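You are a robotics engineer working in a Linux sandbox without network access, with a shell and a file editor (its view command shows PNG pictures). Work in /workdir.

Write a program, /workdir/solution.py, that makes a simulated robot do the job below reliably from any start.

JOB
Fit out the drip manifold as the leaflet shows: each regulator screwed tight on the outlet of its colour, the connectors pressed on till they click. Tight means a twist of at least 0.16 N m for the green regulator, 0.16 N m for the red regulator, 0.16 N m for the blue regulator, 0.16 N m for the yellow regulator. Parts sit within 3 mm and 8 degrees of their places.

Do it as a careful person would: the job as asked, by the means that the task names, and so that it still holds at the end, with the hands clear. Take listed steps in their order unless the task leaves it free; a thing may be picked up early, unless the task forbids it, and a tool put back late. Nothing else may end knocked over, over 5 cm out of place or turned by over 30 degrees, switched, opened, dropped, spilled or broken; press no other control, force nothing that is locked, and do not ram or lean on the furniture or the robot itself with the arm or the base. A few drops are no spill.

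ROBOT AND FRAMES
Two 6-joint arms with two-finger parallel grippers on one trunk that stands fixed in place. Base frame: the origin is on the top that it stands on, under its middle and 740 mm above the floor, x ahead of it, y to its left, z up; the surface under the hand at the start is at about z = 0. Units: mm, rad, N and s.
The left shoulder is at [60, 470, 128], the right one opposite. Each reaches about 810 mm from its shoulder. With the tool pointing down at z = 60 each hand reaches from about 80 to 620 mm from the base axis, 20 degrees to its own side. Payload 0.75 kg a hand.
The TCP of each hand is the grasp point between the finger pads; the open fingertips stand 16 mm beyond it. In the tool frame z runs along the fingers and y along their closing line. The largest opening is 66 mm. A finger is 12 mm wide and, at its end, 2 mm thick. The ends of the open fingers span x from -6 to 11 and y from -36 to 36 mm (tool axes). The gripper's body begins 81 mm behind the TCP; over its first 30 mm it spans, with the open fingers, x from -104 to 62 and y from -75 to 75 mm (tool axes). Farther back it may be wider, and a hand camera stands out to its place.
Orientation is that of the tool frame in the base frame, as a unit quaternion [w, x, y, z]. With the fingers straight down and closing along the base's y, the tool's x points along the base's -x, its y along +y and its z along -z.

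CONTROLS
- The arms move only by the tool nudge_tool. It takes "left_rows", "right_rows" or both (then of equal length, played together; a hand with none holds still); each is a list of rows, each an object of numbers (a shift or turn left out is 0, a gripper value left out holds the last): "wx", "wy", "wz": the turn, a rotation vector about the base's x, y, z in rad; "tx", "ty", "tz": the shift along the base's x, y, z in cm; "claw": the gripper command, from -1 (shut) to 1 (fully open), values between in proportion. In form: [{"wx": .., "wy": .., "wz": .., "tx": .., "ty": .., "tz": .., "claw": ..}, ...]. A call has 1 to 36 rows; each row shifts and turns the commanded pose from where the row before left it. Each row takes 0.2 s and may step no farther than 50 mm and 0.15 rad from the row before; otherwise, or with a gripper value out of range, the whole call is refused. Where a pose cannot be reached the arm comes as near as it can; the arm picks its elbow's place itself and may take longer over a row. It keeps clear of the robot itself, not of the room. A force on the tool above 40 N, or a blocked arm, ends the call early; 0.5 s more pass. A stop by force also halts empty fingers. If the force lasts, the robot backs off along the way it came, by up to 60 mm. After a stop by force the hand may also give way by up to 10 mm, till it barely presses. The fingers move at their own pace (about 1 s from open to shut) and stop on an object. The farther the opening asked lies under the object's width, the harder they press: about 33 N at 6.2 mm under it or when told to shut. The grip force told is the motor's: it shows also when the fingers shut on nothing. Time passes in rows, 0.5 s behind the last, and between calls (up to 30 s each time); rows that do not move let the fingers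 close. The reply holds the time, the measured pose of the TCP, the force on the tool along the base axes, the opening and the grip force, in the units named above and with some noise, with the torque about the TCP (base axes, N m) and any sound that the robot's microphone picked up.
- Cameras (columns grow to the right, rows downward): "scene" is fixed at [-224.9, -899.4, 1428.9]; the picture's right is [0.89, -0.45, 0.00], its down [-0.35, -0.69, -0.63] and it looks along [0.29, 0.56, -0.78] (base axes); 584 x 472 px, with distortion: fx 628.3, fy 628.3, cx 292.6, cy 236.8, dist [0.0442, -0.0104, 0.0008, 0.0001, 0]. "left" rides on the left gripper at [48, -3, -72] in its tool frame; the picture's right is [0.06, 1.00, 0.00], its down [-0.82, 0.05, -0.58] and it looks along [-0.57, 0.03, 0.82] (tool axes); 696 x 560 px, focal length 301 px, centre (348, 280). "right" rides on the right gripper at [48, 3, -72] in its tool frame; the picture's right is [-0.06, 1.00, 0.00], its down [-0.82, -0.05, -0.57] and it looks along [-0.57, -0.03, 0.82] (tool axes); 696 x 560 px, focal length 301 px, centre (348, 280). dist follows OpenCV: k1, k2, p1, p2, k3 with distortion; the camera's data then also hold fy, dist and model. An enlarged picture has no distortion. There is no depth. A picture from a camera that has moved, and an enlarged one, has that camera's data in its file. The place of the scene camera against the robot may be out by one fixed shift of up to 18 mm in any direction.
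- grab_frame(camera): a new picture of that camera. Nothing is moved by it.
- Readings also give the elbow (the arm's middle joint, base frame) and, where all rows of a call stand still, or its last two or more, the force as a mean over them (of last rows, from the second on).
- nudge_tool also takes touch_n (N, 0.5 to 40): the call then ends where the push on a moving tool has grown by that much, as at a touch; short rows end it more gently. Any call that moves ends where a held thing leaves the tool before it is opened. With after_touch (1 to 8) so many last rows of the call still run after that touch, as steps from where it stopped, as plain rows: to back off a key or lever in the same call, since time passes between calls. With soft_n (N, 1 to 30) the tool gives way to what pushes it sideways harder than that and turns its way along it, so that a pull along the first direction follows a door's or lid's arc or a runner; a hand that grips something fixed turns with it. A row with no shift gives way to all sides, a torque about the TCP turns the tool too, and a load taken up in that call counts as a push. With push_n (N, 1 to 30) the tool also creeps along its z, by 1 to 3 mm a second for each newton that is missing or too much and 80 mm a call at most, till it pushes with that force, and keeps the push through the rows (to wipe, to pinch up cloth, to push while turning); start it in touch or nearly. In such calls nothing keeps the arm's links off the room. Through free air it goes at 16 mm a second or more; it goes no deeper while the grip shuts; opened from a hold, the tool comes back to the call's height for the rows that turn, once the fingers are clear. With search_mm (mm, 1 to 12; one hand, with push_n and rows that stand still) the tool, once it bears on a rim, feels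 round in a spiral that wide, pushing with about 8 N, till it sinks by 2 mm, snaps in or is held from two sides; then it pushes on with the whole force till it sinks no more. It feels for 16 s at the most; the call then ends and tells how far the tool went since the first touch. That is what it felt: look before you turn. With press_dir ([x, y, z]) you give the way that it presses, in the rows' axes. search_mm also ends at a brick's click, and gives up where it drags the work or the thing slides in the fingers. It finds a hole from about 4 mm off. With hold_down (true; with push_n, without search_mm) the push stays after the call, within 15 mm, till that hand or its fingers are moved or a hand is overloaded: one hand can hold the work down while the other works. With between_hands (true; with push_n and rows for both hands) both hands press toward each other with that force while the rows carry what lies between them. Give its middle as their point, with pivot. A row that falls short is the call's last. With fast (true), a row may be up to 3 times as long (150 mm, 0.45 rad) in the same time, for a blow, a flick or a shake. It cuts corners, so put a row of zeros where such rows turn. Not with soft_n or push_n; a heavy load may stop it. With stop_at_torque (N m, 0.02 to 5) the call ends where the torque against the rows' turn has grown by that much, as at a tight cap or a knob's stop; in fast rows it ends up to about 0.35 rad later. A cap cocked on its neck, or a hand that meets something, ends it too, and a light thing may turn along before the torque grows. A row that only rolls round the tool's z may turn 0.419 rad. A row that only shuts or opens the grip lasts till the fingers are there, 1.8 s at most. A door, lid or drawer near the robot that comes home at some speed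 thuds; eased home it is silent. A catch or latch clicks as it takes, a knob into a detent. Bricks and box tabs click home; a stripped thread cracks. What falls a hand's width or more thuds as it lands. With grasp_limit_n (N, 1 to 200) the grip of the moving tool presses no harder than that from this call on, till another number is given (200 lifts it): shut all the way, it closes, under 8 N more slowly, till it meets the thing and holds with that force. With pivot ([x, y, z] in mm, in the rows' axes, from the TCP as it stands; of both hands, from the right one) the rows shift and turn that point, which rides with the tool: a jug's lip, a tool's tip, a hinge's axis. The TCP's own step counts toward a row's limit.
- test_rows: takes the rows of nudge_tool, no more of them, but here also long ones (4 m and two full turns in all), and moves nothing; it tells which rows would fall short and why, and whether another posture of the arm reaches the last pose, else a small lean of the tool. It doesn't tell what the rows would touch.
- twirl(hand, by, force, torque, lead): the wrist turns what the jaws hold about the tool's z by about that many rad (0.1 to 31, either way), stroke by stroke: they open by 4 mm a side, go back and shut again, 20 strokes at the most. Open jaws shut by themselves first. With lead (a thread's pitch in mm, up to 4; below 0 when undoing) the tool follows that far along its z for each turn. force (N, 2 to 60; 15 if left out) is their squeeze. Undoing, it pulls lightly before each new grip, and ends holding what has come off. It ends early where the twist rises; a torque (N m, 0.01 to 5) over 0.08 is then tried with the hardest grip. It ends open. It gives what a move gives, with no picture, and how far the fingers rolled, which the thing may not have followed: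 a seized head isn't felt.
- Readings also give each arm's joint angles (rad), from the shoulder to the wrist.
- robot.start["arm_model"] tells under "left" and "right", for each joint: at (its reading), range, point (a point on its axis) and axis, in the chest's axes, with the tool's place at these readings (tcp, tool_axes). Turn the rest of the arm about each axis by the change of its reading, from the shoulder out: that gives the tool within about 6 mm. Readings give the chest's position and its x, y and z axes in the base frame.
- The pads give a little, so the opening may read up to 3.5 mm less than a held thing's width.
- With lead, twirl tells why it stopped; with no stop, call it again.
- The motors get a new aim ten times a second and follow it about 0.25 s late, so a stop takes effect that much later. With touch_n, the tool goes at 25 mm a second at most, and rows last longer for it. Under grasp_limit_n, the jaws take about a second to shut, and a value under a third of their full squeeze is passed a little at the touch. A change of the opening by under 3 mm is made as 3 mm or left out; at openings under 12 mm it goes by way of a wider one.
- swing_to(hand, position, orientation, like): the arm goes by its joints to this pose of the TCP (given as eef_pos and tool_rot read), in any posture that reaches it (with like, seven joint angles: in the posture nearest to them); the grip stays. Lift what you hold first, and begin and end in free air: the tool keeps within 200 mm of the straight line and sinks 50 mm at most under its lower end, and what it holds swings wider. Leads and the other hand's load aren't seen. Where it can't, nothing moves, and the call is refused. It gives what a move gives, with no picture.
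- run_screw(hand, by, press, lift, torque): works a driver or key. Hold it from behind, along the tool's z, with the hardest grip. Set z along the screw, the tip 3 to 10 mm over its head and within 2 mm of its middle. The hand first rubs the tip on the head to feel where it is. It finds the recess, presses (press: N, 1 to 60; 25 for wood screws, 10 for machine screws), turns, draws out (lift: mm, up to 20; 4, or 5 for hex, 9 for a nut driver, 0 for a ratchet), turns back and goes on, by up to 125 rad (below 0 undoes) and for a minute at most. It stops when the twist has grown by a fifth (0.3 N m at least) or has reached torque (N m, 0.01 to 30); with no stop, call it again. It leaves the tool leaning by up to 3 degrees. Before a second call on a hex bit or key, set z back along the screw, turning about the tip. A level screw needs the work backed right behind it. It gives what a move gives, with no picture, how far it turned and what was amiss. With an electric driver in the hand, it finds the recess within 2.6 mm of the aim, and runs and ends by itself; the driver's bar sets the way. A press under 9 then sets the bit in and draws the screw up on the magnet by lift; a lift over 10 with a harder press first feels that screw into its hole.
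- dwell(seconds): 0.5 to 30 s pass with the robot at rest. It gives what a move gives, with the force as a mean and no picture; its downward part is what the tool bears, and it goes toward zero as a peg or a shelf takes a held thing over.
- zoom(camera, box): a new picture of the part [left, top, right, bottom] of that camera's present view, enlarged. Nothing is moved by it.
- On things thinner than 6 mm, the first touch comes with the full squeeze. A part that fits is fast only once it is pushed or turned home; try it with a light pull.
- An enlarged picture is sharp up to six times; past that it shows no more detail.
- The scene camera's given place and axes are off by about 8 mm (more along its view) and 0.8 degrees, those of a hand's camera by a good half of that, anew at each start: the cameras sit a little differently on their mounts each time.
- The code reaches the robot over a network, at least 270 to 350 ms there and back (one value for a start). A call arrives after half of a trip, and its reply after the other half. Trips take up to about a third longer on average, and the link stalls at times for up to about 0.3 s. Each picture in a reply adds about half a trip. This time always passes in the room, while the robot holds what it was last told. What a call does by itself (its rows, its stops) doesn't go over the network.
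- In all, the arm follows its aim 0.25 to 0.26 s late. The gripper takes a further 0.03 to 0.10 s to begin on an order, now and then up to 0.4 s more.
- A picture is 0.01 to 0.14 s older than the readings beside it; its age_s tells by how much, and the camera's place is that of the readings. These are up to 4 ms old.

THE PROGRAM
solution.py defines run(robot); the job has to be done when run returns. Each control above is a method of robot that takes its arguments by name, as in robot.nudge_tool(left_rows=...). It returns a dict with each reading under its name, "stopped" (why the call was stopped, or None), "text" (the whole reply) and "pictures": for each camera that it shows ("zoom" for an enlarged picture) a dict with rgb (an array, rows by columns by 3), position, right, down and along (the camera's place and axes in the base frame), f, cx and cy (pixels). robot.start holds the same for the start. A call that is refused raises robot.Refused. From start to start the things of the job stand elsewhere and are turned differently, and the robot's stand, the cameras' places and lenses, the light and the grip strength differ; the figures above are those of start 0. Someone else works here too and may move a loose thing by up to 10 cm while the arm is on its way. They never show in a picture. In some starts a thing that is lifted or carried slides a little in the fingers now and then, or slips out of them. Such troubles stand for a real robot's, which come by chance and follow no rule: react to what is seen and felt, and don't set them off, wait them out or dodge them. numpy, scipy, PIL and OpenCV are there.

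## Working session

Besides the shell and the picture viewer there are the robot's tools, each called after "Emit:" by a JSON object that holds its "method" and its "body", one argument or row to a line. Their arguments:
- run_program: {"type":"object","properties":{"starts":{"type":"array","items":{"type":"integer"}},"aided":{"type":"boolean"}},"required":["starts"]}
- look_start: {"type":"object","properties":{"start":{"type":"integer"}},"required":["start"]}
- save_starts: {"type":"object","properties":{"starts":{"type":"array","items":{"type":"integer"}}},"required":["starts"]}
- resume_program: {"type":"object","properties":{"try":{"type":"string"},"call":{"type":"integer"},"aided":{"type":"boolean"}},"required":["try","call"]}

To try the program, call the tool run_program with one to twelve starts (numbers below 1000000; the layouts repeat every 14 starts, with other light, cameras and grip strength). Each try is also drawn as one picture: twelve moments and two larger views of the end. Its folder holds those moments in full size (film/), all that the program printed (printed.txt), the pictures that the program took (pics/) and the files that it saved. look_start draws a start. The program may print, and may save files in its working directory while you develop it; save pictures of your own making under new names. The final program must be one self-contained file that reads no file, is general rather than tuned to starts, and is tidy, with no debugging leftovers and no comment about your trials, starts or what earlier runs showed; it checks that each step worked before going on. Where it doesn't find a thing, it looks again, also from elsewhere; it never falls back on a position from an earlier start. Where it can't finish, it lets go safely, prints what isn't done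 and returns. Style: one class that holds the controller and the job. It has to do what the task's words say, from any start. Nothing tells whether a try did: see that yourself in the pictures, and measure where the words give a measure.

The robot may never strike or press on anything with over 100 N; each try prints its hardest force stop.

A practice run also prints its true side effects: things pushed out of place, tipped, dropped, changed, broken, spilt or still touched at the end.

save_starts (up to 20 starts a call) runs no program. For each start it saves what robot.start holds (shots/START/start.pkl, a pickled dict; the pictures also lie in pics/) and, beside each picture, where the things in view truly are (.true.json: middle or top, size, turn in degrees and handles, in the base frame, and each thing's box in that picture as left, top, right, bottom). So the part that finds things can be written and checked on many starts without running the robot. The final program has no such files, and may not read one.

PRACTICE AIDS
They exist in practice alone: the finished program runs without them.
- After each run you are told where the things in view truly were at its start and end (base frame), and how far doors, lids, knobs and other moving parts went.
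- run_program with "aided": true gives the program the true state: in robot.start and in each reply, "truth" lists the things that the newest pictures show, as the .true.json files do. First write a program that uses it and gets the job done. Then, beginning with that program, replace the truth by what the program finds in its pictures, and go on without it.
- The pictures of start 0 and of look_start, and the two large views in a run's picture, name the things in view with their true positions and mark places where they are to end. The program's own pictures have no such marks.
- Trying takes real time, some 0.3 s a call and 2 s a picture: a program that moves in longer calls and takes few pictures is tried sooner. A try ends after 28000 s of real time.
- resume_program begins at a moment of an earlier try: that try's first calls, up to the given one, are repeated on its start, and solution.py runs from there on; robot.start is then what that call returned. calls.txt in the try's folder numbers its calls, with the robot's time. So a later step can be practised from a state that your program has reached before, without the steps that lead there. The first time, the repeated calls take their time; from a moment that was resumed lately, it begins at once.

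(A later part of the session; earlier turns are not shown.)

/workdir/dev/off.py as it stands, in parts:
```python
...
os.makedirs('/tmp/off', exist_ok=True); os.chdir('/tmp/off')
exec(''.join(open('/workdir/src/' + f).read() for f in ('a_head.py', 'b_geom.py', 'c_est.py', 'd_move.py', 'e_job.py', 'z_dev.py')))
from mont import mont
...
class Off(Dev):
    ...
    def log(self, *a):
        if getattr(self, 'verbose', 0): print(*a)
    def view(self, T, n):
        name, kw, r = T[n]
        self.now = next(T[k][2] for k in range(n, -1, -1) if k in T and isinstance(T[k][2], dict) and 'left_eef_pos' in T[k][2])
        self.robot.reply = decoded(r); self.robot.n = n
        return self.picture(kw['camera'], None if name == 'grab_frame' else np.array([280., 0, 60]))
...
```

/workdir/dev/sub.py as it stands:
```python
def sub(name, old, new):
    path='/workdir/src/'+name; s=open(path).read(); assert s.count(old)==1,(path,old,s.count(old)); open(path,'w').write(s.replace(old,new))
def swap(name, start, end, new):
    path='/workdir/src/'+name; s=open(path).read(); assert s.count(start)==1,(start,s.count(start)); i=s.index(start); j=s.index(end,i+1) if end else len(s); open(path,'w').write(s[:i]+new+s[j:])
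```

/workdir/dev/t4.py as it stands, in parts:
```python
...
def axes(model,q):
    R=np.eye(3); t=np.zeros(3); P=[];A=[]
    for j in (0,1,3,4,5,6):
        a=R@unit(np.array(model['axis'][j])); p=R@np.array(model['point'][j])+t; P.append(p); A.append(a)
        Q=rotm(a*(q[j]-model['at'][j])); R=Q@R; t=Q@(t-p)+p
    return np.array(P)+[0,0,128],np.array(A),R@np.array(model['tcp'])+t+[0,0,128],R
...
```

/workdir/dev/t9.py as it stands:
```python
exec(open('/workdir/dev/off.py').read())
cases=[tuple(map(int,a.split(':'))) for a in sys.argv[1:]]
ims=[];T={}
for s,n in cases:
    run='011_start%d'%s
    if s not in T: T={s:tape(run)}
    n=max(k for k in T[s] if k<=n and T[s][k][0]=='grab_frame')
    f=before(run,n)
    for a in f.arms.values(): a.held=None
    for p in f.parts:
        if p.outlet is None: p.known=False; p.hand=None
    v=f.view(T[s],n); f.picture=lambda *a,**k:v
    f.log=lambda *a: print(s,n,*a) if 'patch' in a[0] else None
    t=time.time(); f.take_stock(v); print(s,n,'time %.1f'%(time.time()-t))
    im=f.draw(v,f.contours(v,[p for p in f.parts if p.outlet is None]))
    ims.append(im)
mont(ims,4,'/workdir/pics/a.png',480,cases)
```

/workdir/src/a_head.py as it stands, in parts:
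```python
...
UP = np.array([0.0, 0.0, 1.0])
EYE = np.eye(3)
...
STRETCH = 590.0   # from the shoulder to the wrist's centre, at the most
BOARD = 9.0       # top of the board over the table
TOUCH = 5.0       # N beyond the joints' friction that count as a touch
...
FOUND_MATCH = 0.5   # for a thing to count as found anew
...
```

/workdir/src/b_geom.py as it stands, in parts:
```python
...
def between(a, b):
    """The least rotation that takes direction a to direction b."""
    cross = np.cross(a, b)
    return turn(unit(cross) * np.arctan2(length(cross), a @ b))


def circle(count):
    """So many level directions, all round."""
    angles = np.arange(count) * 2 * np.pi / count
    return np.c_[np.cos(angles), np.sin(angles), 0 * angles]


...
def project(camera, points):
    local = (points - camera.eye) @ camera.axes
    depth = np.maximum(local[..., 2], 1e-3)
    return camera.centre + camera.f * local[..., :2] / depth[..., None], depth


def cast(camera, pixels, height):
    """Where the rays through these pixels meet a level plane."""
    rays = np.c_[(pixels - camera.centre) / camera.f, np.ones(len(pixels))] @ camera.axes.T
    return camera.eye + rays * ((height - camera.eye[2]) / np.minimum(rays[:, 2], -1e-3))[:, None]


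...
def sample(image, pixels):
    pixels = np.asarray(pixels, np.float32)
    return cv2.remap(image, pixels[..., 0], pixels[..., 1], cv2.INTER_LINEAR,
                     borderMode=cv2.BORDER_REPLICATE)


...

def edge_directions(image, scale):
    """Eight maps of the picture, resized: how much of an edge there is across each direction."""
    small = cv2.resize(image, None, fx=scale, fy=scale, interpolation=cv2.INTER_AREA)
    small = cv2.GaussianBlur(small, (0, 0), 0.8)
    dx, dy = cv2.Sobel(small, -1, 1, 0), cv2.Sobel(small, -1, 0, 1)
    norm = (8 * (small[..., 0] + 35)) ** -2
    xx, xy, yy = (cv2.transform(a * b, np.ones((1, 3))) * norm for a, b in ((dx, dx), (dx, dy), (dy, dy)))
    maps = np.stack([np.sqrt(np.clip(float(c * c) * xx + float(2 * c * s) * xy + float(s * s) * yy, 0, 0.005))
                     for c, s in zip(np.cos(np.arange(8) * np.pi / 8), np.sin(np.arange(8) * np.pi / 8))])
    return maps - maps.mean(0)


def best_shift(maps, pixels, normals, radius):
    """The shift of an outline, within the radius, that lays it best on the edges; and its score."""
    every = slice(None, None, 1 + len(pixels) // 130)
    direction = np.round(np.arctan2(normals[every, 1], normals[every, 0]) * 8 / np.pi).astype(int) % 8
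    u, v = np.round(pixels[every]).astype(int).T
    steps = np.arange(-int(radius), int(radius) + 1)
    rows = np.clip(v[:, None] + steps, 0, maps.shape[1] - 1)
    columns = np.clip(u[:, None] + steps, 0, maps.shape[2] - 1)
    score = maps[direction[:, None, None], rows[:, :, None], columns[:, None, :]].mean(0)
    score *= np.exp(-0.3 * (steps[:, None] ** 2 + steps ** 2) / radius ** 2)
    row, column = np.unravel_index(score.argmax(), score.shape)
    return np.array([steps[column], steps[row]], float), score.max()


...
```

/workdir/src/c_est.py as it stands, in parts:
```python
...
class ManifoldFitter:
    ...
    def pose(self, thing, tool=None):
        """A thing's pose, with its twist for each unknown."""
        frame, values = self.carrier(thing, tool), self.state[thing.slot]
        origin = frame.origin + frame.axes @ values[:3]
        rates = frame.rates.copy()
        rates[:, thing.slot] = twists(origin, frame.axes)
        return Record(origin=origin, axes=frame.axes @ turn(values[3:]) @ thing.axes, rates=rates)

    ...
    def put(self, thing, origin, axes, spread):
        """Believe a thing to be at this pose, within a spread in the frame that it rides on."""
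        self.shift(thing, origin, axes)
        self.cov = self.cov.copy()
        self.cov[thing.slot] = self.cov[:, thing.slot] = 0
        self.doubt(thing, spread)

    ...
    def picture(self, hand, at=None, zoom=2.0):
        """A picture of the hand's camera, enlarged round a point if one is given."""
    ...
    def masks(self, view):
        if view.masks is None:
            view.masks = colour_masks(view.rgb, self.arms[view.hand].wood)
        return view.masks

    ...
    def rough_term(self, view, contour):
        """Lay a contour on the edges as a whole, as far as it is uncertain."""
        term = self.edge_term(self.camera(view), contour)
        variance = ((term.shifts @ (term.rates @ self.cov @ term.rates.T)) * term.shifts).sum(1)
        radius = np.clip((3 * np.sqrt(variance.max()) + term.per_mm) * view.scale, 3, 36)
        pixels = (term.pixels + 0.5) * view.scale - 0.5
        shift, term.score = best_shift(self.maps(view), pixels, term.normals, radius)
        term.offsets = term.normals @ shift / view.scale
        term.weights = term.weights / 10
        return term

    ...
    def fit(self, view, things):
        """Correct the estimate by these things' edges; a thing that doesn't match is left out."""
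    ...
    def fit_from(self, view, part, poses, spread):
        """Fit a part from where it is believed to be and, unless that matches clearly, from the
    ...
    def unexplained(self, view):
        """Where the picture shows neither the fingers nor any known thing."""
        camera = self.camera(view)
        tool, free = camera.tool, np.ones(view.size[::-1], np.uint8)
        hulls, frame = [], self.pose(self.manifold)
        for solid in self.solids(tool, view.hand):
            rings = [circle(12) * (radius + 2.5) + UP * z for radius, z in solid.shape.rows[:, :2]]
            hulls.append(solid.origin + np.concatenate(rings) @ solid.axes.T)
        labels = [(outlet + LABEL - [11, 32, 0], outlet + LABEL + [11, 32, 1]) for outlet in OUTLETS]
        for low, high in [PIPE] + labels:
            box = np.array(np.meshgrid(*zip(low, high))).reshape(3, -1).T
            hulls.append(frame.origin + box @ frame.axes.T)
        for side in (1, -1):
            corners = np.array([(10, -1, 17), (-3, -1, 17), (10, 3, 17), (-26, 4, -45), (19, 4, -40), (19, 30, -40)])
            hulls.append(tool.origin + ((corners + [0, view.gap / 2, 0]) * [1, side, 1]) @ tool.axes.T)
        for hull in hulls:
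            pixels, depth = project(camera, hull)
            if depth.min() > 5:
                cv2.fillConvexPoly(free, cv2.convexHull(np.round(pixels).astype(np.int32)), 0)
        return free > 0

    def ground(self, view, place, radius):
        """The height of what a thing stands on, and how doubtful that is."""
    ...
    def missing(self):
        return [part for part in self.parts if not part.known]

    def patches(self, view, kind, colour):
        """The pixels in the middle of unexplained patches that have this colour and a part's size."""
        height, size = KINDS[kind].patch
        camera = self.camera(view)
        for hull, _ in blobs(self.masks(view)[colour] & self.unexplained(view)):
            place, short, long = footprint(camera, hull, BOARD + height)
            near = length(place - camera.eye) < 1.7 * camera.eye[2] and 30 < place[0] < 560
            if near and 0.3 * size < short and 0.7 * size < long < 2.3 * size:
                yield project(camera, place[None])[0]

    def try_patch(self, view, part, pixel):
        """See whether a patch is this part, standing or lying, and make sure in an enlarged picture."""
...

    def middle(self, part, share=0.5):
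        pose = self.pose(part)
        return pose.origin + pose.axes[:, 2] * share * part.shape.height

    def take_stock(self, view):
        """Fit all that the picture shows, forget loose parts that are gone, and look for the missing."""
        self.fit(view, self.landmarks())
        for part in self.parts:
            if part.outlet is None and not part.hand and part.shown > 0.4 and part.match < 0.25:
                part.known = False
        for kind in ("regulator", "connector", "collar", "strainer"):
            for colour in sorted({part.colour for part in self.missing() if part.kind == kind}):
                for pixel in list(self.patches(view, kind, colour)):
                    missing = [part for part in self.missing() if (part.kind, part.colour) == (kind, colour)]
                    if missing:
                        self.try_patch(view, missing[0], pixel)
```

View /workdir/pics/a.png

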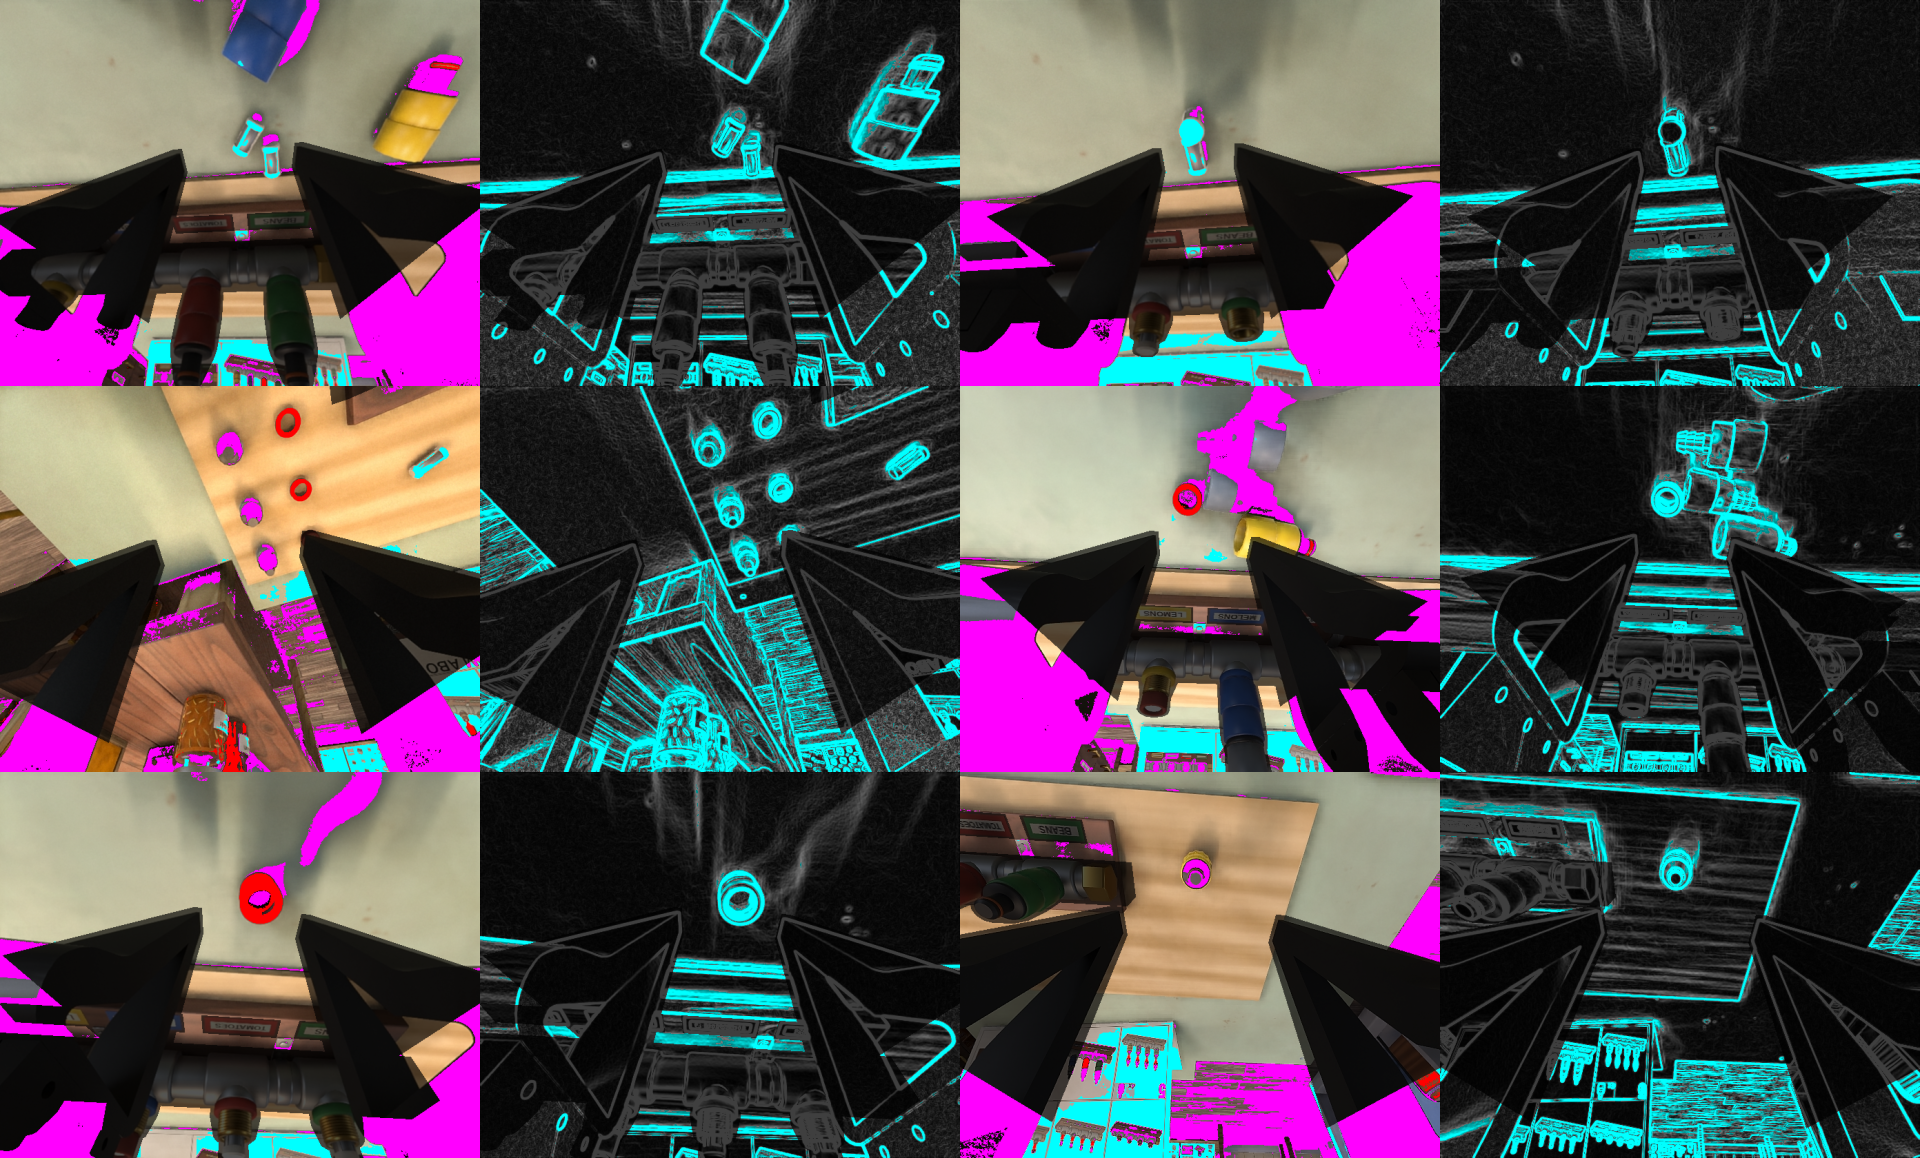

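```bash
cd /workdir; PYTHONPATH=dev python3 - <<'E'
from sub import *
swap('b_geom.py','def edge_directions','def best_shift','''def edge_tensor(image, scale):
    """The squares and the product of the resized picture's slopes, relative to its brightness."""
    small = cv2.resize(image, None, fx=scale, fy=scale, interpolation=cv2.INTER_AREA)
    small = cv2.GaussianBlur(small, (0, 0), 0.8)
    dx, dy = cv2.Sobel(small, -1, 1, 0), cv2.Sobel(small, -1, 0, 1)
    norm = (8 * (small[..., 0] + 35)) ** -2
    return [cv2.transform(a * b, np.ones((1, 3))) * norm for a, b in ((dx, dx), (dx, dy), (dy, dy))]


def edge_directions(image, scale):
    """Eight maps of the picture, resized: how much of an edge there is across each direction."""
    xx, xy, yy = edge_tensor(image, scale)
    maps = np.stack([np.sqrt(np.clip(c * c * xx + 2 * c * s * xy + s * s * yy, 0, 0.005))
                     for c, s, _ in circle(16)[:8].tolist()])
    return maps - maps.mean(0)


def busy_pixels(image, allowed, size):
    """The middles of patches of about this size with sharp edges in all directions, busiest first."""
    xx, xy, yy = edge_tensor(image, 1.0)
    weight = allowed * (xx + yy > 0.022 ** 2) / (xx + yy + 1e-9)
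    xx, xy, yy = (cv2.GaussianBlur(part * weight, (0, 0), size / 3) for part in (xx, xy, yy))
    busy = (xx + yy - np.hypot(xx - yy, 2 * xy)) / 2
    peaks = (busy == cv2.dilate(busy, np.ones((int(size) | 1,) * 2))) & (busy > 0.045)
    return np.argwhere(peaks)[np.argsort(-busy[peaks]), ::-1].astype(float)


''')
swap('c_est.py','    def patches','    def middle','''    def try_patch(self, view, part, pixel, free):
        """See whether a patch is this part, standing or lying, and make sure in an enlarged picture."""
        camera, before = self.camera(view), (self.state, self.cov)
        height, radius = part.shape.height, part.shape.radius
        floor, doubt = self.ground(view, cast(camera, pixel[None], BOARD + radius)[0], radius + 14)
        foot = cast(camera, pixel[None], floor + 0.6 * height)[0] - 0.6 * height * UP
        centre = cast(camera, pixel[None], floor + radius)[0]
        lying = [(centre - 0.6 * height * way, between(UP, way)) for way in circle(16)]
        self.put(part, foot, EYE, [7, 7, doubt, 0.001, 0.001, 0.001])
        self.fit_from(view, part, lying, [7, 7, 1 + doubt, 0.04, 0.04, 0.2])
        axis = project(camera, np.array([self.middle(part, share) for share in np.linspace(0, 1, 9)]))[0]
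        in_view = sample(free, axis[None]).mean()
        self.log('   patch', part.kind, part.colour, pixel, '%.2f %.2f' % (part.match, in_view), self.pose(part).origin, self.pose(part).axes[:, 2], doubt)
        if part.match > FOUND_MATCH and in_view > 0.75:
            self.fit(self.picture(view.hand, self.middle(part), 3.0), [part])
            self.log('   confirm', '%.2f' % part.match)
            if part.match > FOUND_MATCH:
                return
        self.state, self.cov = before
        part.known = False

    def find_parts(self, view):
        """Try the picture's unexplained patches for the missing parts whose colours they show."""
        camera, free = self.camera(view), self.unexplained(view)
        per_mm = camera.f / camera.eye[2]
        for pixel in busy_pixels(view.image, free, 27 * per_mm)[:20]:
            x, y, _ = cast(camera, pixel[None], BOARD)[0] - self.chest
            if not (20 < x < 540 and abs(y) < 520 and np.hypot(x, y) > POLE):
                continue
            window = pixel + per_mm * np.mgrid[-20:21, -20:21].T
            tried = set()
            for part in sorted(self.missing(), key=lambda part: part.kind != "regulator"):
                patch = sample(self.masks(view)[part.colour] * free, window)
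                if (part.kind, part.colour) in tried or patch.sum() < 25 or not sample(free, pixel[None, None]):
                    continue
                tried.add((part.kind, part.colour))
                self.try_patch(view, part, pixel, free)
                if part.known:
                    free = self.unexplained(view)

''')
swap('c_est.py','        for kind in ("regulator", "connector", "collar", "strainer"):',None,'''        if self.missing():
            self.find_parts(view)
''')
sub('c_est.py','''        tool, free = camera.tool, np.ones(view.size[::-1], np.uint8)
''','''        tool, free = camera.tool, np.zeros(view.size[::-1], np.float32)
        free[3:int(0.62 * view.size[1]), 3:-3] = 1
''')
sub('c_est.py','        return free > 0\n','        return free\n')
sub('c_est.py','''(10, -1, 17), (-3, -1, 17), (10, 3, 17), (-26, 4, -45), (19, 4, -40), (19, 30, -40)])''','''(10, -1, 17), (-3, -1, 17), (10, 3, 17), (-26, 4, -45), (19, 4, -40),
                                (19, 30, -40), (22, 60, -50)])''')
sub('c_est.py','+ term.per_mm) * view.scale, 3, 36)','+ term.per_mm) * view.scale, 3, 42)')
sub('a_head.py','''BOARD = 9.0 ''','''POLE = 65.0       # radius of the foot of the robot's trunk
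BOARD = 9.0 ''')
E
python3 dev/t9.py 9:545 9:453 9:193 9:601 3:219 3:870 10:553 6:548 6:700 5:293 5:333 5:300 | sed -e 's/  */ /g' | cut -c1-120
```

```text
9 545 patch strainer white [372. 181.] 0.69 1.00 [120.95 69.04 8.21] [ 0.86 -0.49 -0.13] 0.1
9 545 patch strainer white [389. 245.] 0.71 1.00 [173.02 84.32 7.63] [-1. -0.09 -0.02] 3.0
9 545 patch regulator yellow [633. 116.] 0.73 1.00 [149.11 186.37 19.34] [-0.99 0.17 -0.02] 0.1
9 545 patch regulator blue [362. 25.] 0.75 0.56 [80.11 62.06 20.49] [-0.83 0.53 -0.15] 0.1
9 545 patch connector dark [362. 25.] 0.41 1.00 [54.41 65.82 0. ] [0. 0. 1.] 0.1
9 545 patch regulator blue [409. 50.] 0.41 1.00 [63.39 83.28 -0. ] [0. 0. 1.] 0.1
9 545 patch connector dark [409. 50.] 0.45 0.67 [82.77 65.8 15.14] [-0.85 0.52 0. ] 0.1
9 545 patch regulator blue [380. 108.] 0.33 1.00 [82.03 72.3 -0. ] [0. 0. 1.] 0.1
9 545 patch connector dark [380. 108.] 0.29 1.00 [82.82 72.74 0. ] [0. 0. 1.] 0.1
9 545 patch regulator blue [333. 76.] 0.27 1.00 [69.75 53.65 -0. ] [0. 0. 1.] 0.1
9 545 patch strainer white [350. 339.] 0.49 0.44 [210.58 68.3 31.72] [ 0.8 -0.6 -0.05] 4.0
9 545 time 5.2
9 453 patch strainer white [384. 247.] 0.59 1.00 [142.71 73.04 11.19] [0.99 0.08 0.09] 3.0
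9 453 patch strainer white [366. 155.] 0.49 1.00 [137.33 48.27 6.99] [-0.84 0.53 -0.12] 0.1
9 453 patch connector dark [366. 155.] 0.29 1.00 [104.63 63.48 0. ] [0. 0. 1.] 0.1
9 453 patch regulator blue [383. 102.] 0.20 1.00 [82.3 71.12 -0. ] [0. 0. 1.] 0.1
9 453 patch connector dark [383. 102.] 0.25 1.00 [83. 71.63 0. ] [0. 0. 1.] 0.1
9 453 patch regulator blue [411. 39.] 0.56 0.56 [79.98 59.48 17.96] [-0.84 0.55 -0.03] 0.1
9 453 patch connector dark [411. 39.] 0.51 0.67 [82.13 64.46 15.3 ] [-0.85 0.52 -0.02] 0.1
9 453 patch strainer white [352. 336.] 0.45 0.67 [238.36 51.44 29.13] [-0.91 -0.4 0.07] 4.0
9 453 patch connector dark [352. 336.] 0.41 0.67 [200.41 51.34 27. ] [0. 0. 1.] 4.0
9 453 patch regulator blue [335. 67.] 0.17 1.00 [69.03 52.16 -0. ] [0. 0. 1.] 0.1
9 453 time 4.8
9 193 patch strainer white [348. 241.] 0.76 0.87 [154.23 29.09 7.72] [-0.15 0.98 -0.13] 0.1
9 193 patch connector dark [348. 241.] 0.32 1.00 [138.7 64. 0. ] [0. 0. 1.] 0.1
9 193 patch strainer white [335. 172.] 0.48 1.00 [115.73 60.2 -0. ] [-0. -0. 1.] 0.1
9 193 patch connector dark [335. 172.] 0.23 1.00 [106.13 60.77 0. ] [0. 0. 1.] 0.1
9 193 time 1.6
9 601 patch strainer white [386. 221.] 0.72 1.00 [174.86 83.49 7.54] [-1. 0.04 -0.02] 0.1
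9 601 patch strainer white [346. 250.] 0.52 0.44 [157.44 56.73 20.27] [ 0.06 1. -0.07] 3.0
9 601 patch connector dark [332. 156.] 0.56 1.00 [138.77 45.51 14.43] [-1. 0.05 -0.02] 0.1
9 601 patch regulator yellow [633. 147.] 0.58 1.00 [148.56 186.54 19.09] [-0.99 0.13 -0. ] 0.1
9 601 patch regulator blue [346. 84.] 0.31 1.00 [76.77 51.83 -0. ] [0. 0. 1.] 0.1
9 601 patch connector dark [346. 84.] 0.43 1.00 [52.24 33.51 14.5 ] [ 0.58 0.81 -0.04] 0.1
9 601 patch regulator blue [393. 107.] 0.29 1.00 [83.23 71.12 -0. ] [0. 0. 1.] 0.1
9 601 patch connector dark [393. 107.] 0.23 1.00 [83.89 72.02 0. ] [0. 0. 1.] 0.1
9 601 patch regulator blue [430. 45.] 0.60 0.56 [80.73 61.15 17.31] [-0.84 0.54 -0.01] 0.1
9 601 patch connector dark [430. 45.] 0.40 1.00 [62.5 82.89 0. ] [0. 0. 1.] 0.1
9 601 patch strainer white [329. 340.] 0.47 1.00 [213.85 52.87 23.09] [ 1. -0.08 -0.04] 4.0
9 601 time 5.1
3 219 patch connector dark [384. 247.] 0.79 1.00 [ 442.08 -287.18 8.99] [-0. -0. 1.] 0.1
3 219 patch connector dark [360. 175.] 0.83 1.00 [ 371.8 -287.72 8.99] [-0. 0. 1.] 0.1
3 219 patch connector dark [331. 82.] 0.73 1.00 [ 300. -287.62 9.01] [-0. 0. 1.] 0.1
3 219 patch regulator red [423. 42.] 0.35 1.00 [ 294.1 -223.87 9. ] [0. 0. 1.] 0.1
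3 219 patch collar red [423. 42.] 0.82 1.00 [ 299.64 -222.12 9. ] [ 0. -0. 1.] 0.1
3 219 patch regulator red [427. 158.] 0.26 1.00 [ 362.82 -235.65 9. ] [0. 0. 1.] 0.1
3 219 patch collar red [427. 158.] 0.96 1.00 [ 370.06 -221.98 9. ] [0. 0. 1.] 0.1
3 219 patch connector dark [320. 270.] 0.35 1.00 [ 430.95 -352.98 9. ] [0. 0. 1.] 3.0
3 219 patch strainer white [601. 125.] 0.71 1.00 [385.74 -64.32 16.7 ] [ 0.43 -0.9 -0.02] 0.1
3 219 patch connector dark [232. 317.] 0.61 0.67 [ 481.81 -523.15 24.55] [-0.41 0.9 0.17] 3.0
3 219 patch connector dark [319. 313.] 0.30 1.00 [ 481.14 -375.94 9. ] [0. 0. 1.] 3.0
3 219 patch connector dark [274. 289.] 0.27 1.00 [ 435.68 -405.62 9. ] [0. 0. 1.] 3.0
3 219 time 3.0
3 870 patch strainer white [ 18. 144.] 0.36 1.00 [444.42 8.37 9. ] [0. 0. 1.] 0.1
3 870 patch connector dark [ 18. 144.] 0.31 0.78 [440.48 22.76 9. ] [0. 0. 1.] 0.1
3 870 patch connector dark [432. 227.] 0.58 0.33 [503.03 411.56 27.5 ] [-0.27 -0.96 0.01] 3.0
3 870 time 1.1
10 553 patch regulator yellow [340. 143.] 0.77 1.00 [256.79 242.97 9. ] [-0. 0. 1.] 0.1
10 553 patch connector dark [ 94. 109.] 0.55 0.33 [213.86 52.18 45.49] [ 1. -0.02 0.08] 4.0
10 553 patch connector dark [214. 107.] 0.48 0.56 [214.23 147.65 58.89] [1. 0.07 0.04] 4.0
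10 553 time 1.2
6 548 patch regulator yellow [417. 221.] 0.33 1.00 [137.74 -37.4 -0. ] [0. 0. 1.] 0.1
6 548 patch collar red [417. 221.] 0.36 1.00 [153.38 -30.44 -0. ] [0. 0. 1.] 0.1
6 548 patch connector dark [417. 221.] 0.44 0.56 [168.63 -2.8 14.42] [-0.89 -0.45 -0.04] 0.1
6 548 patch regulator yellow [369. 151.] 0.28 1.00 [102.46 -61.46 -0. ] [0. 0. 1.] 0.1
6 548 time 1.9
6 700 patch collar red [342. 168.] 0.94 1.00 [115.25 -75.31 0. ] [ 0. -0. 1.] 0.1
6 700 patch connector dark [384. 94.] 0.66 1.00 [ 74.78 -12.1 15.59] [-0.02 -1. -0.02] 0.1
6 700 patch regulator yellow [413. 201.] 0.35 0.89 [121.62 -30.92 -0. ] [0. 0. 1.] 0.1
6 700 patch connector dark [413. 201.] 0.70 1.00 [103.62 -59.9 16.15] [ 0.16 0.98 -0.08] 0.1
6 700 patch regulator yellow [402. 241.] 0.27 1.00 [144.4 -32.84 -0. ] [0. 0. 1.] 0.1
6 700 patch regulator yellow [491. 216.] 0.76 0.73 [138.66 -27.87 18.64] [ 0.16 0.99 -0.07] 0.1
6 700 patch connector dark [491. 216.] 0.38 1.00 [129.77 14.33 0. ] [0. 0. 1.] 0.1
6 700 time 2.8
5 293 patch regulator red [387. 179.] 0.25 1.00 [104.49 61.77 -0. ] [0. 0. 1.] 0.1
5 293 patch collar red [387. 179.] 0.38 1.00 [114.78 65.97 -0. ] [0. 0. 1.] 0.1
5 293 patch connector dark [387. 179.] 0.17 1.00 [106.67 62.66 0. ] [0. 0. 1.] 0.1
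5 293 time 1.5
5 333 patch regulator red [363. 155.] 0.19 1.00 [97.61 55.68 -0. ] [0. 0. 1.] 0.1
5 333 patch collar red [363. 155.] 0.40 1.00 [105.54 57.05 -0. ] [0. 0. 1.] 0.1
5 333 patch connector dark [363. 155.] 0.27 1.00 [99.3 55.97 0. ] [0. 0. 1.] 3.0
5 333 time 1.3
5 300 patch regulator red [359. 179.] 0.15 1.00 [ 422.55 -233.29 9. ] [0. 0. 1.] 0.1
5 300 patch collar red [359. 179.] 0.96 1.00 [ 427.48 -224.17 9.03] [-0. 0. 1.] 0.1
5 300 patch connector dark [221. 11.] 0.72 0.00 [ 427.26 -289.27 9. ] [-0. 0. 1.] 0.1
5 300 time 0.8
```

View /workdir/pics/a.png

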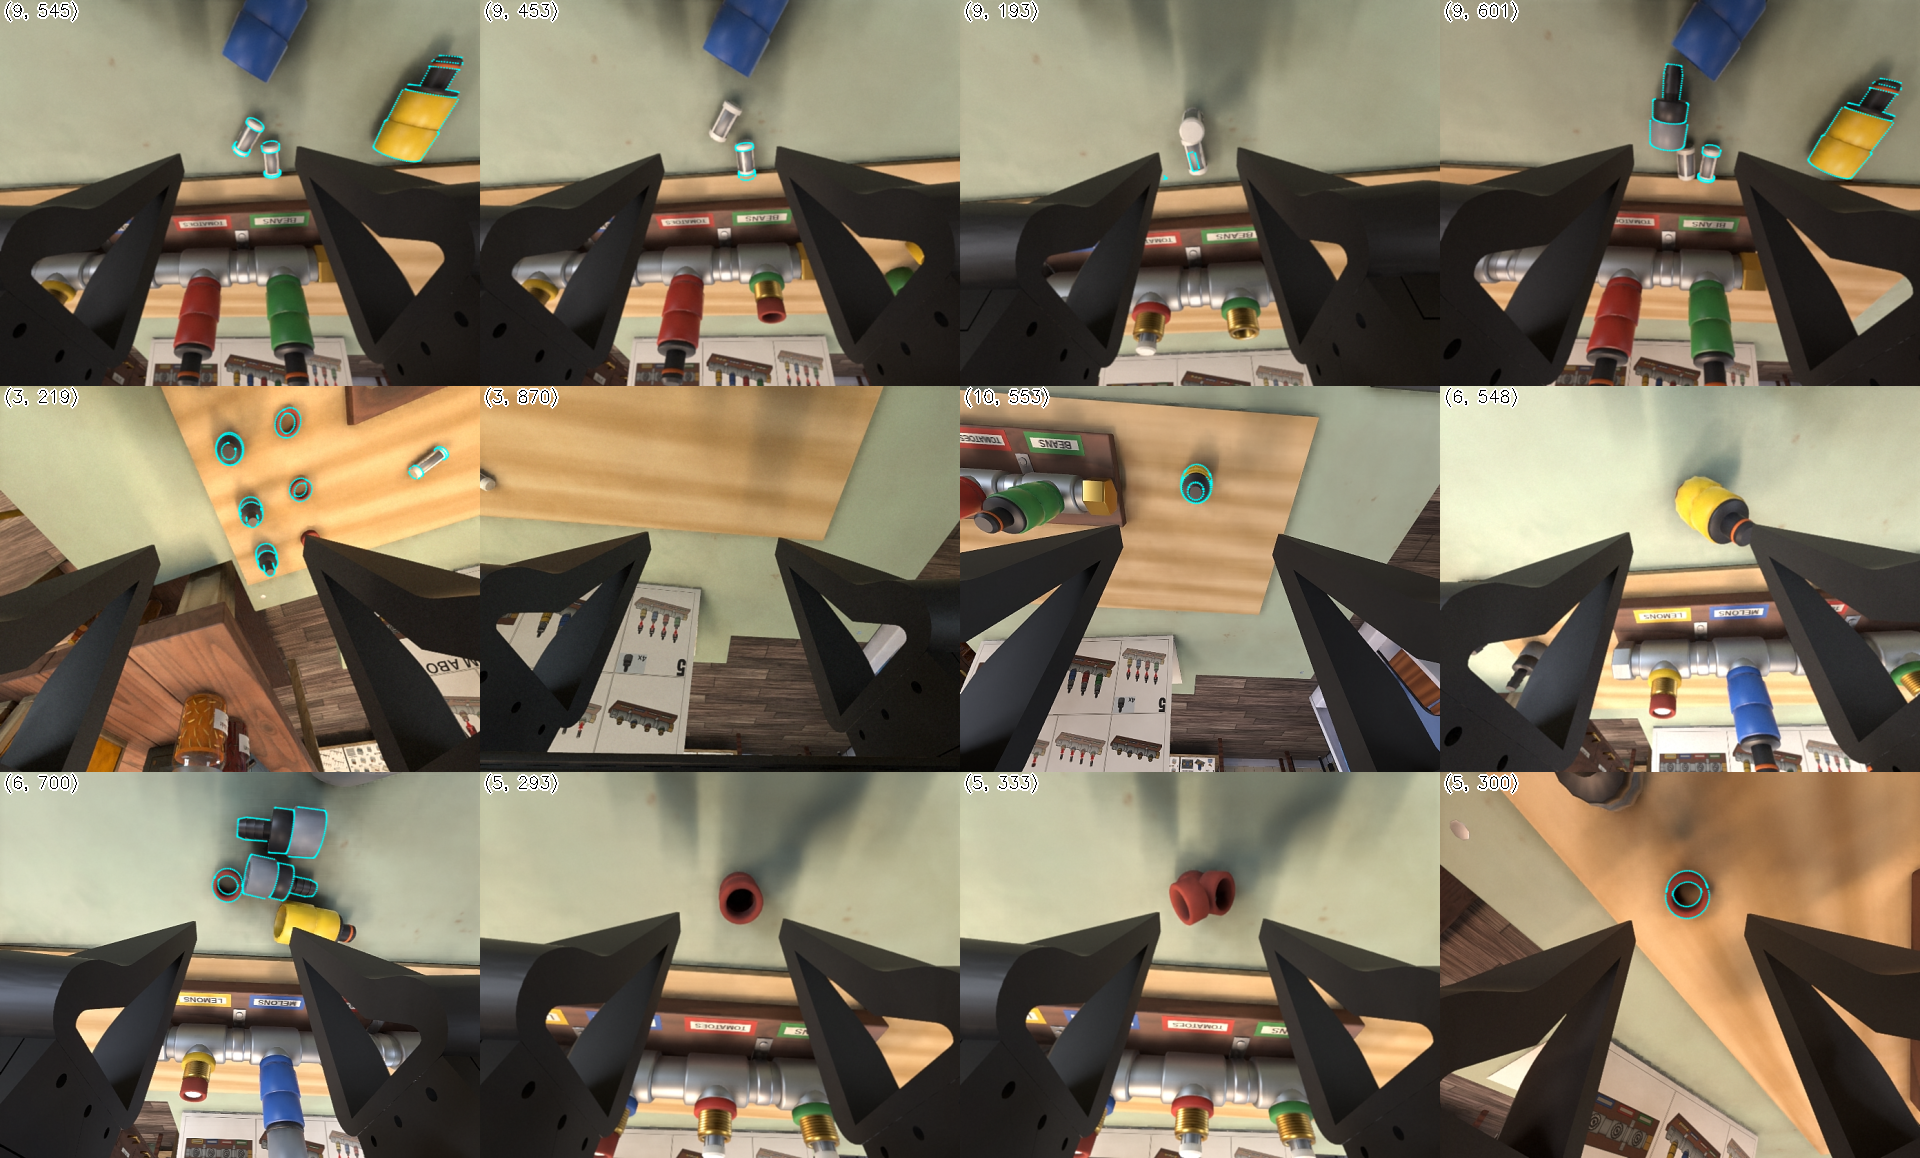

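```bash
cd /workdir; python3 - <<'E'
import re,numpy as np,glob
rows=[]
for run in glob.glob('runs/011_*'):
    for l in open(run+'/log.txt'):
        if ' glide ' in l and 'stopped' not in l:
            m=re.findall(r'\[([^\]]*)\]',l); a=[float(x) for x in m[1].split()]; r=[float(x) for x in m[2].split()]; F=[float(x) for x in m[4].split(',')]
            rows.append((int(run.split('start')[1]),int(m[0].split()[0]),*a,*r,F[2]))
R=np.array(rows); np.set_printoptions(precision=1,suppress=True,linewidth=150)
for lo,hi in ((-3,-0.5),(-6,-3),(-13,-6),(-30,-13),(-60,-30),(-200,-60)):
    s=R[(R[:,4]>lo)&(R[:,4]<=hi)&(np.hypot(R[:,2],R[:,3])<15)]
    print(lo,hi,len(s),'overshoot pct',np.percentile(s[:,7],[1,10,50,90,99,100]),'lateral',np.percentile(np.hypot(s[:,5],s[:,6]),[50,90,99]),'Fz',np.percentile(s[:,8],[1,50,90,99]))
s=R[(R[:,4]<-5)&(R[:,7]>5)&(np.hypot(R[:,2],R[:,3])<15)]; print(s)
E
grep -h "twirl\|proof" runs/011_start{1,10}/log.txt | grep -v NOTE | sed -e 's/  */ /g' | cut -c1-210 | head -40
```

```text
-3 -0.5 351 overshoot pct [-3.9 -2.6 -0.2  1.2  3.8  6.9] lateral [0.8 1.6 2.6] Fz [-2.5  1.7 12.5 27.5]
-6 -3 1135 overshoot pct [-5.1 -3.5 -0.3  1.2  5.2  9.3] lateral [0.8 1.6 3.2] Fz [-0.7  1.8  8.9 31.1]
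-13 -6 315 overshoot pct [-10.8  -2.8  -0.1   1.3   4.2  11.7] lateral [0.8 2.  5. ] Fz [-0.3  1.8  2.8 27.9]
-30 -13 306 overshoot pct [-19.5  -5.8  -1.1   1.   12.   12.7] lateral [1.4 4.  5.8] Fz [-0.2  1.8  2.8 31.3]
-60 -30 69 overshoot pct [-23.4 -12.2  -4.8  -0.4   1.    1.5] lateral [2.2 5.7 7.4] Fz [ 0.5  1.7  2.8 22.2]
-200 -60 93 overshoot pct [-26.  -10.   -5.3  -0.2   4.6   6.3] lateral [1.9 4.  7.8] Fz [ 0.   1.7  2.3 16.8]
[[   3.    47.    -3.     4.   -21.1   -1.9   -0.4   12.7    1.2]
 [   3.   146.    -1.1    0.1  -14.7   -1.3   -0.1    5.2    0.7]
 [   3.   613.    -4.6    7.2  -22.9   -0.2   -2.4    7.2   -0.2]
 [   3.   894.     1.8    1.2  -25.6   -1.    -0.5   12.5    2.4]
 [   6.   632.    -3.1   -0.4  -22.3   -1.7   -1.4    7.8    3.1]
 [   1.    46.    -1.4   -0.2  -21.4   -1.5    1.6   12.2    1.3]
 [   1.   395.    -1.1   -3.3   -6.     1.2    0.4    7.4   -0.1]
 [   1.   509.    -0.5   -3.3   -5.8    1.9    0.3    5.5    1. ]
 [   5.   738.    -4.    -1.9  -26.7   -3.2   -1.1   12.2    1.4]
 [   5.   743.    -1.5    0.3  -10.6   -0.9   -3.4   11.7    3.8]
 [  10.   286.    -1.9   -0.1 -102.     0.2    2.2    6.3    0.6]
 [  10.   448.     0.2   -2.8   -6.1    0.7    0.3    7.9    0.2]
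 [  10.   639.     0.2   -3.1   -5.9    0.1   -1.     5.9    2.1]
 [   9.   395.    -3.    -0.7  -20.    -1.6    1.9    6.7    1.8]
 [   9.   822.    -0.3   -1.3  -12.     0.3   -0.3    5.2    2.4]]
[420 664] twirl None 5.288 [0.56 5.28 0.01] [ 0.07 -0.06 -6.82] [-0.09 -0.24] 65.8 2.517
[422 706] twirl None 7.994 [0.58 2.55 0.01] [ -1.12 0.38 -10.15] [-0.02 -0.22] 50.8 1.075
[424 750] twirl None 7.994 [1.16 0.24 0.02] [-0.54 -1.75 -6.27] [ 0.37 -0.43] 50.8 -0.374
[427 766] twirl the twist at the wrist rose to the torque asked for 0.489 [1.16 0.09 0.02] [-0.44 -0.24 -2.97] [ 0.15 -0.35] 50.5 -0.7
[429 769] proof -0.009000000000000008 [-0.23, -0.06, -0.1] 33.3
[463 873] twirl None 7.994 [0.6 4.44 0.01] [ 1.92 -1.67 -10.44] [-0.63 2.33] 65.5 -2.339
[466 947] twirl None 6.632 [0.94 2.65 0.01] [-0.32 -1.77 -6.06] [0.31 0.77] 66.0 -2.656
[470 1004] twirl the twist at the wrist rose to the torque asked for 7.313 [1.03 0.66 0.03] [ 1.16 -0.03 -0.28] [-1.02 0.17] 49.5 -1.63
[472 1008] proof 0.03200000000000003 [-0.17, -0.05, -0.17] 32.6
[536 1139] twirl None 7.994 [0.65 4.11 0.01] [-0.41 -1.13 1.1 ] [-0.2 -0.35] 50.8 -0.38
[539 1172] twirl None 7.994 [0.35 2.1 0.01] [0.37 0.31 7.59] [-0.16 -0.09] 55.0 1.312
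[541 1210] twirl the twist at the wrist rose to the torque asked for 6.266 [0.85 0.41 0.03] [-2.85 -1.44 9.7 ] [ 0.17 -0.06] 55.0 0.391
[544 1215] proof -0.01899999999999996 [0.2, -0.02, -0.16] 33.2
[578 1303] twirl None 7.994 [0.34 4.31 0. ] [1.24 3.11 1.17] [-0.74 0.83] 65.5 -0.714
[582 1343] twirl None 7.994 [0.41 2.05 0.01] [-0.22 0.98 6.64] [ 0.67 -0.91] 66.0 -2.416
[584 1382] twirl the twist at the wrist rose to the torque asked for 5.498 [0.68 0.97 0.02] [-0.52 0.1 7.31] [ 0.43 -0.81] 54.2 -1.374
[586 1385] proof 0.004999999999999893 [-0.07, -0.08, 0.0] 33.8
[392 618] twirl None 5.096 [1.07 5.84 0.03] [-0.92 -3.76 8.15] [0.38 0.49] 65.9 -2.948
[397 689] twirl None 2.793 [1.1 4.78 0.04] [-2.46 -0.49 7.67] [-0.47 0.61] 65.9 -2.567
[401 753] twirl None 4.52 [1.47 5.66 0.04] [ 3.69 -2.86 37.53] [ 0.46 -1.33] 65.9 -2.527
[405 823] twirl None 7.243 [1.16 5.31 0.04] [-0.93 -1.45 28.07] [0.26 0.88] 65.9 -2.726
[408 857] twirl the twist at the wrist rose to the torque asked for 2.147 [1.5 5.32 0.04] [ 0.45 -2.08 25.85] [-0.42 0.51] 65.9 -1.44
[411 861] proof 0.008999999999999897 [-0.29, -0.12, -0.06] 32.1
[473 1014] twirl None 7.994 [0.4 4.11 0.01] [-0.87 0.33 -1.19] [ 0.23 -0.25] 50.0 1.763
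[475 1054] twirl None 7.994 [0.4 1.69 0.01] [-0.39 0.47 -0.68] [ 0.18 -0.7 ] 50.7 0.318
[477 1109] twirl the twist at the wrist rose to the torque asked for 6.178 [0.35 0.23 0. ] [-3.02 -0.28 5.48] [ 1.15 -0.78] 50.0 -2.538
[482 1116] proof -0.0050000000000003375 [0.07, -0.07, -0.01] 31.6
[516 1216] twirl None 7.994 [0.71 4.48 0.01] [ 1.34 1.94 -7.78] [-0.83 0.66] 65.9 -0.66
[519 1264] twirl None 7.994 [1.51 2.26 0.04] [ 1.43 -1.09 5.69] [-0.76 0.58] 65.9 -0.784
[522 1319] twirl the twist at the wrist rose to the torque asked for 6.213 [1.18 0.44 0.01] [-1.88 2.71 11.5 ] [ 0.05 -0.76] 65.9 0.209
[527 1326] proof 0.007000000000000006 [0.02, -0.1, -0.04] 32.0
```

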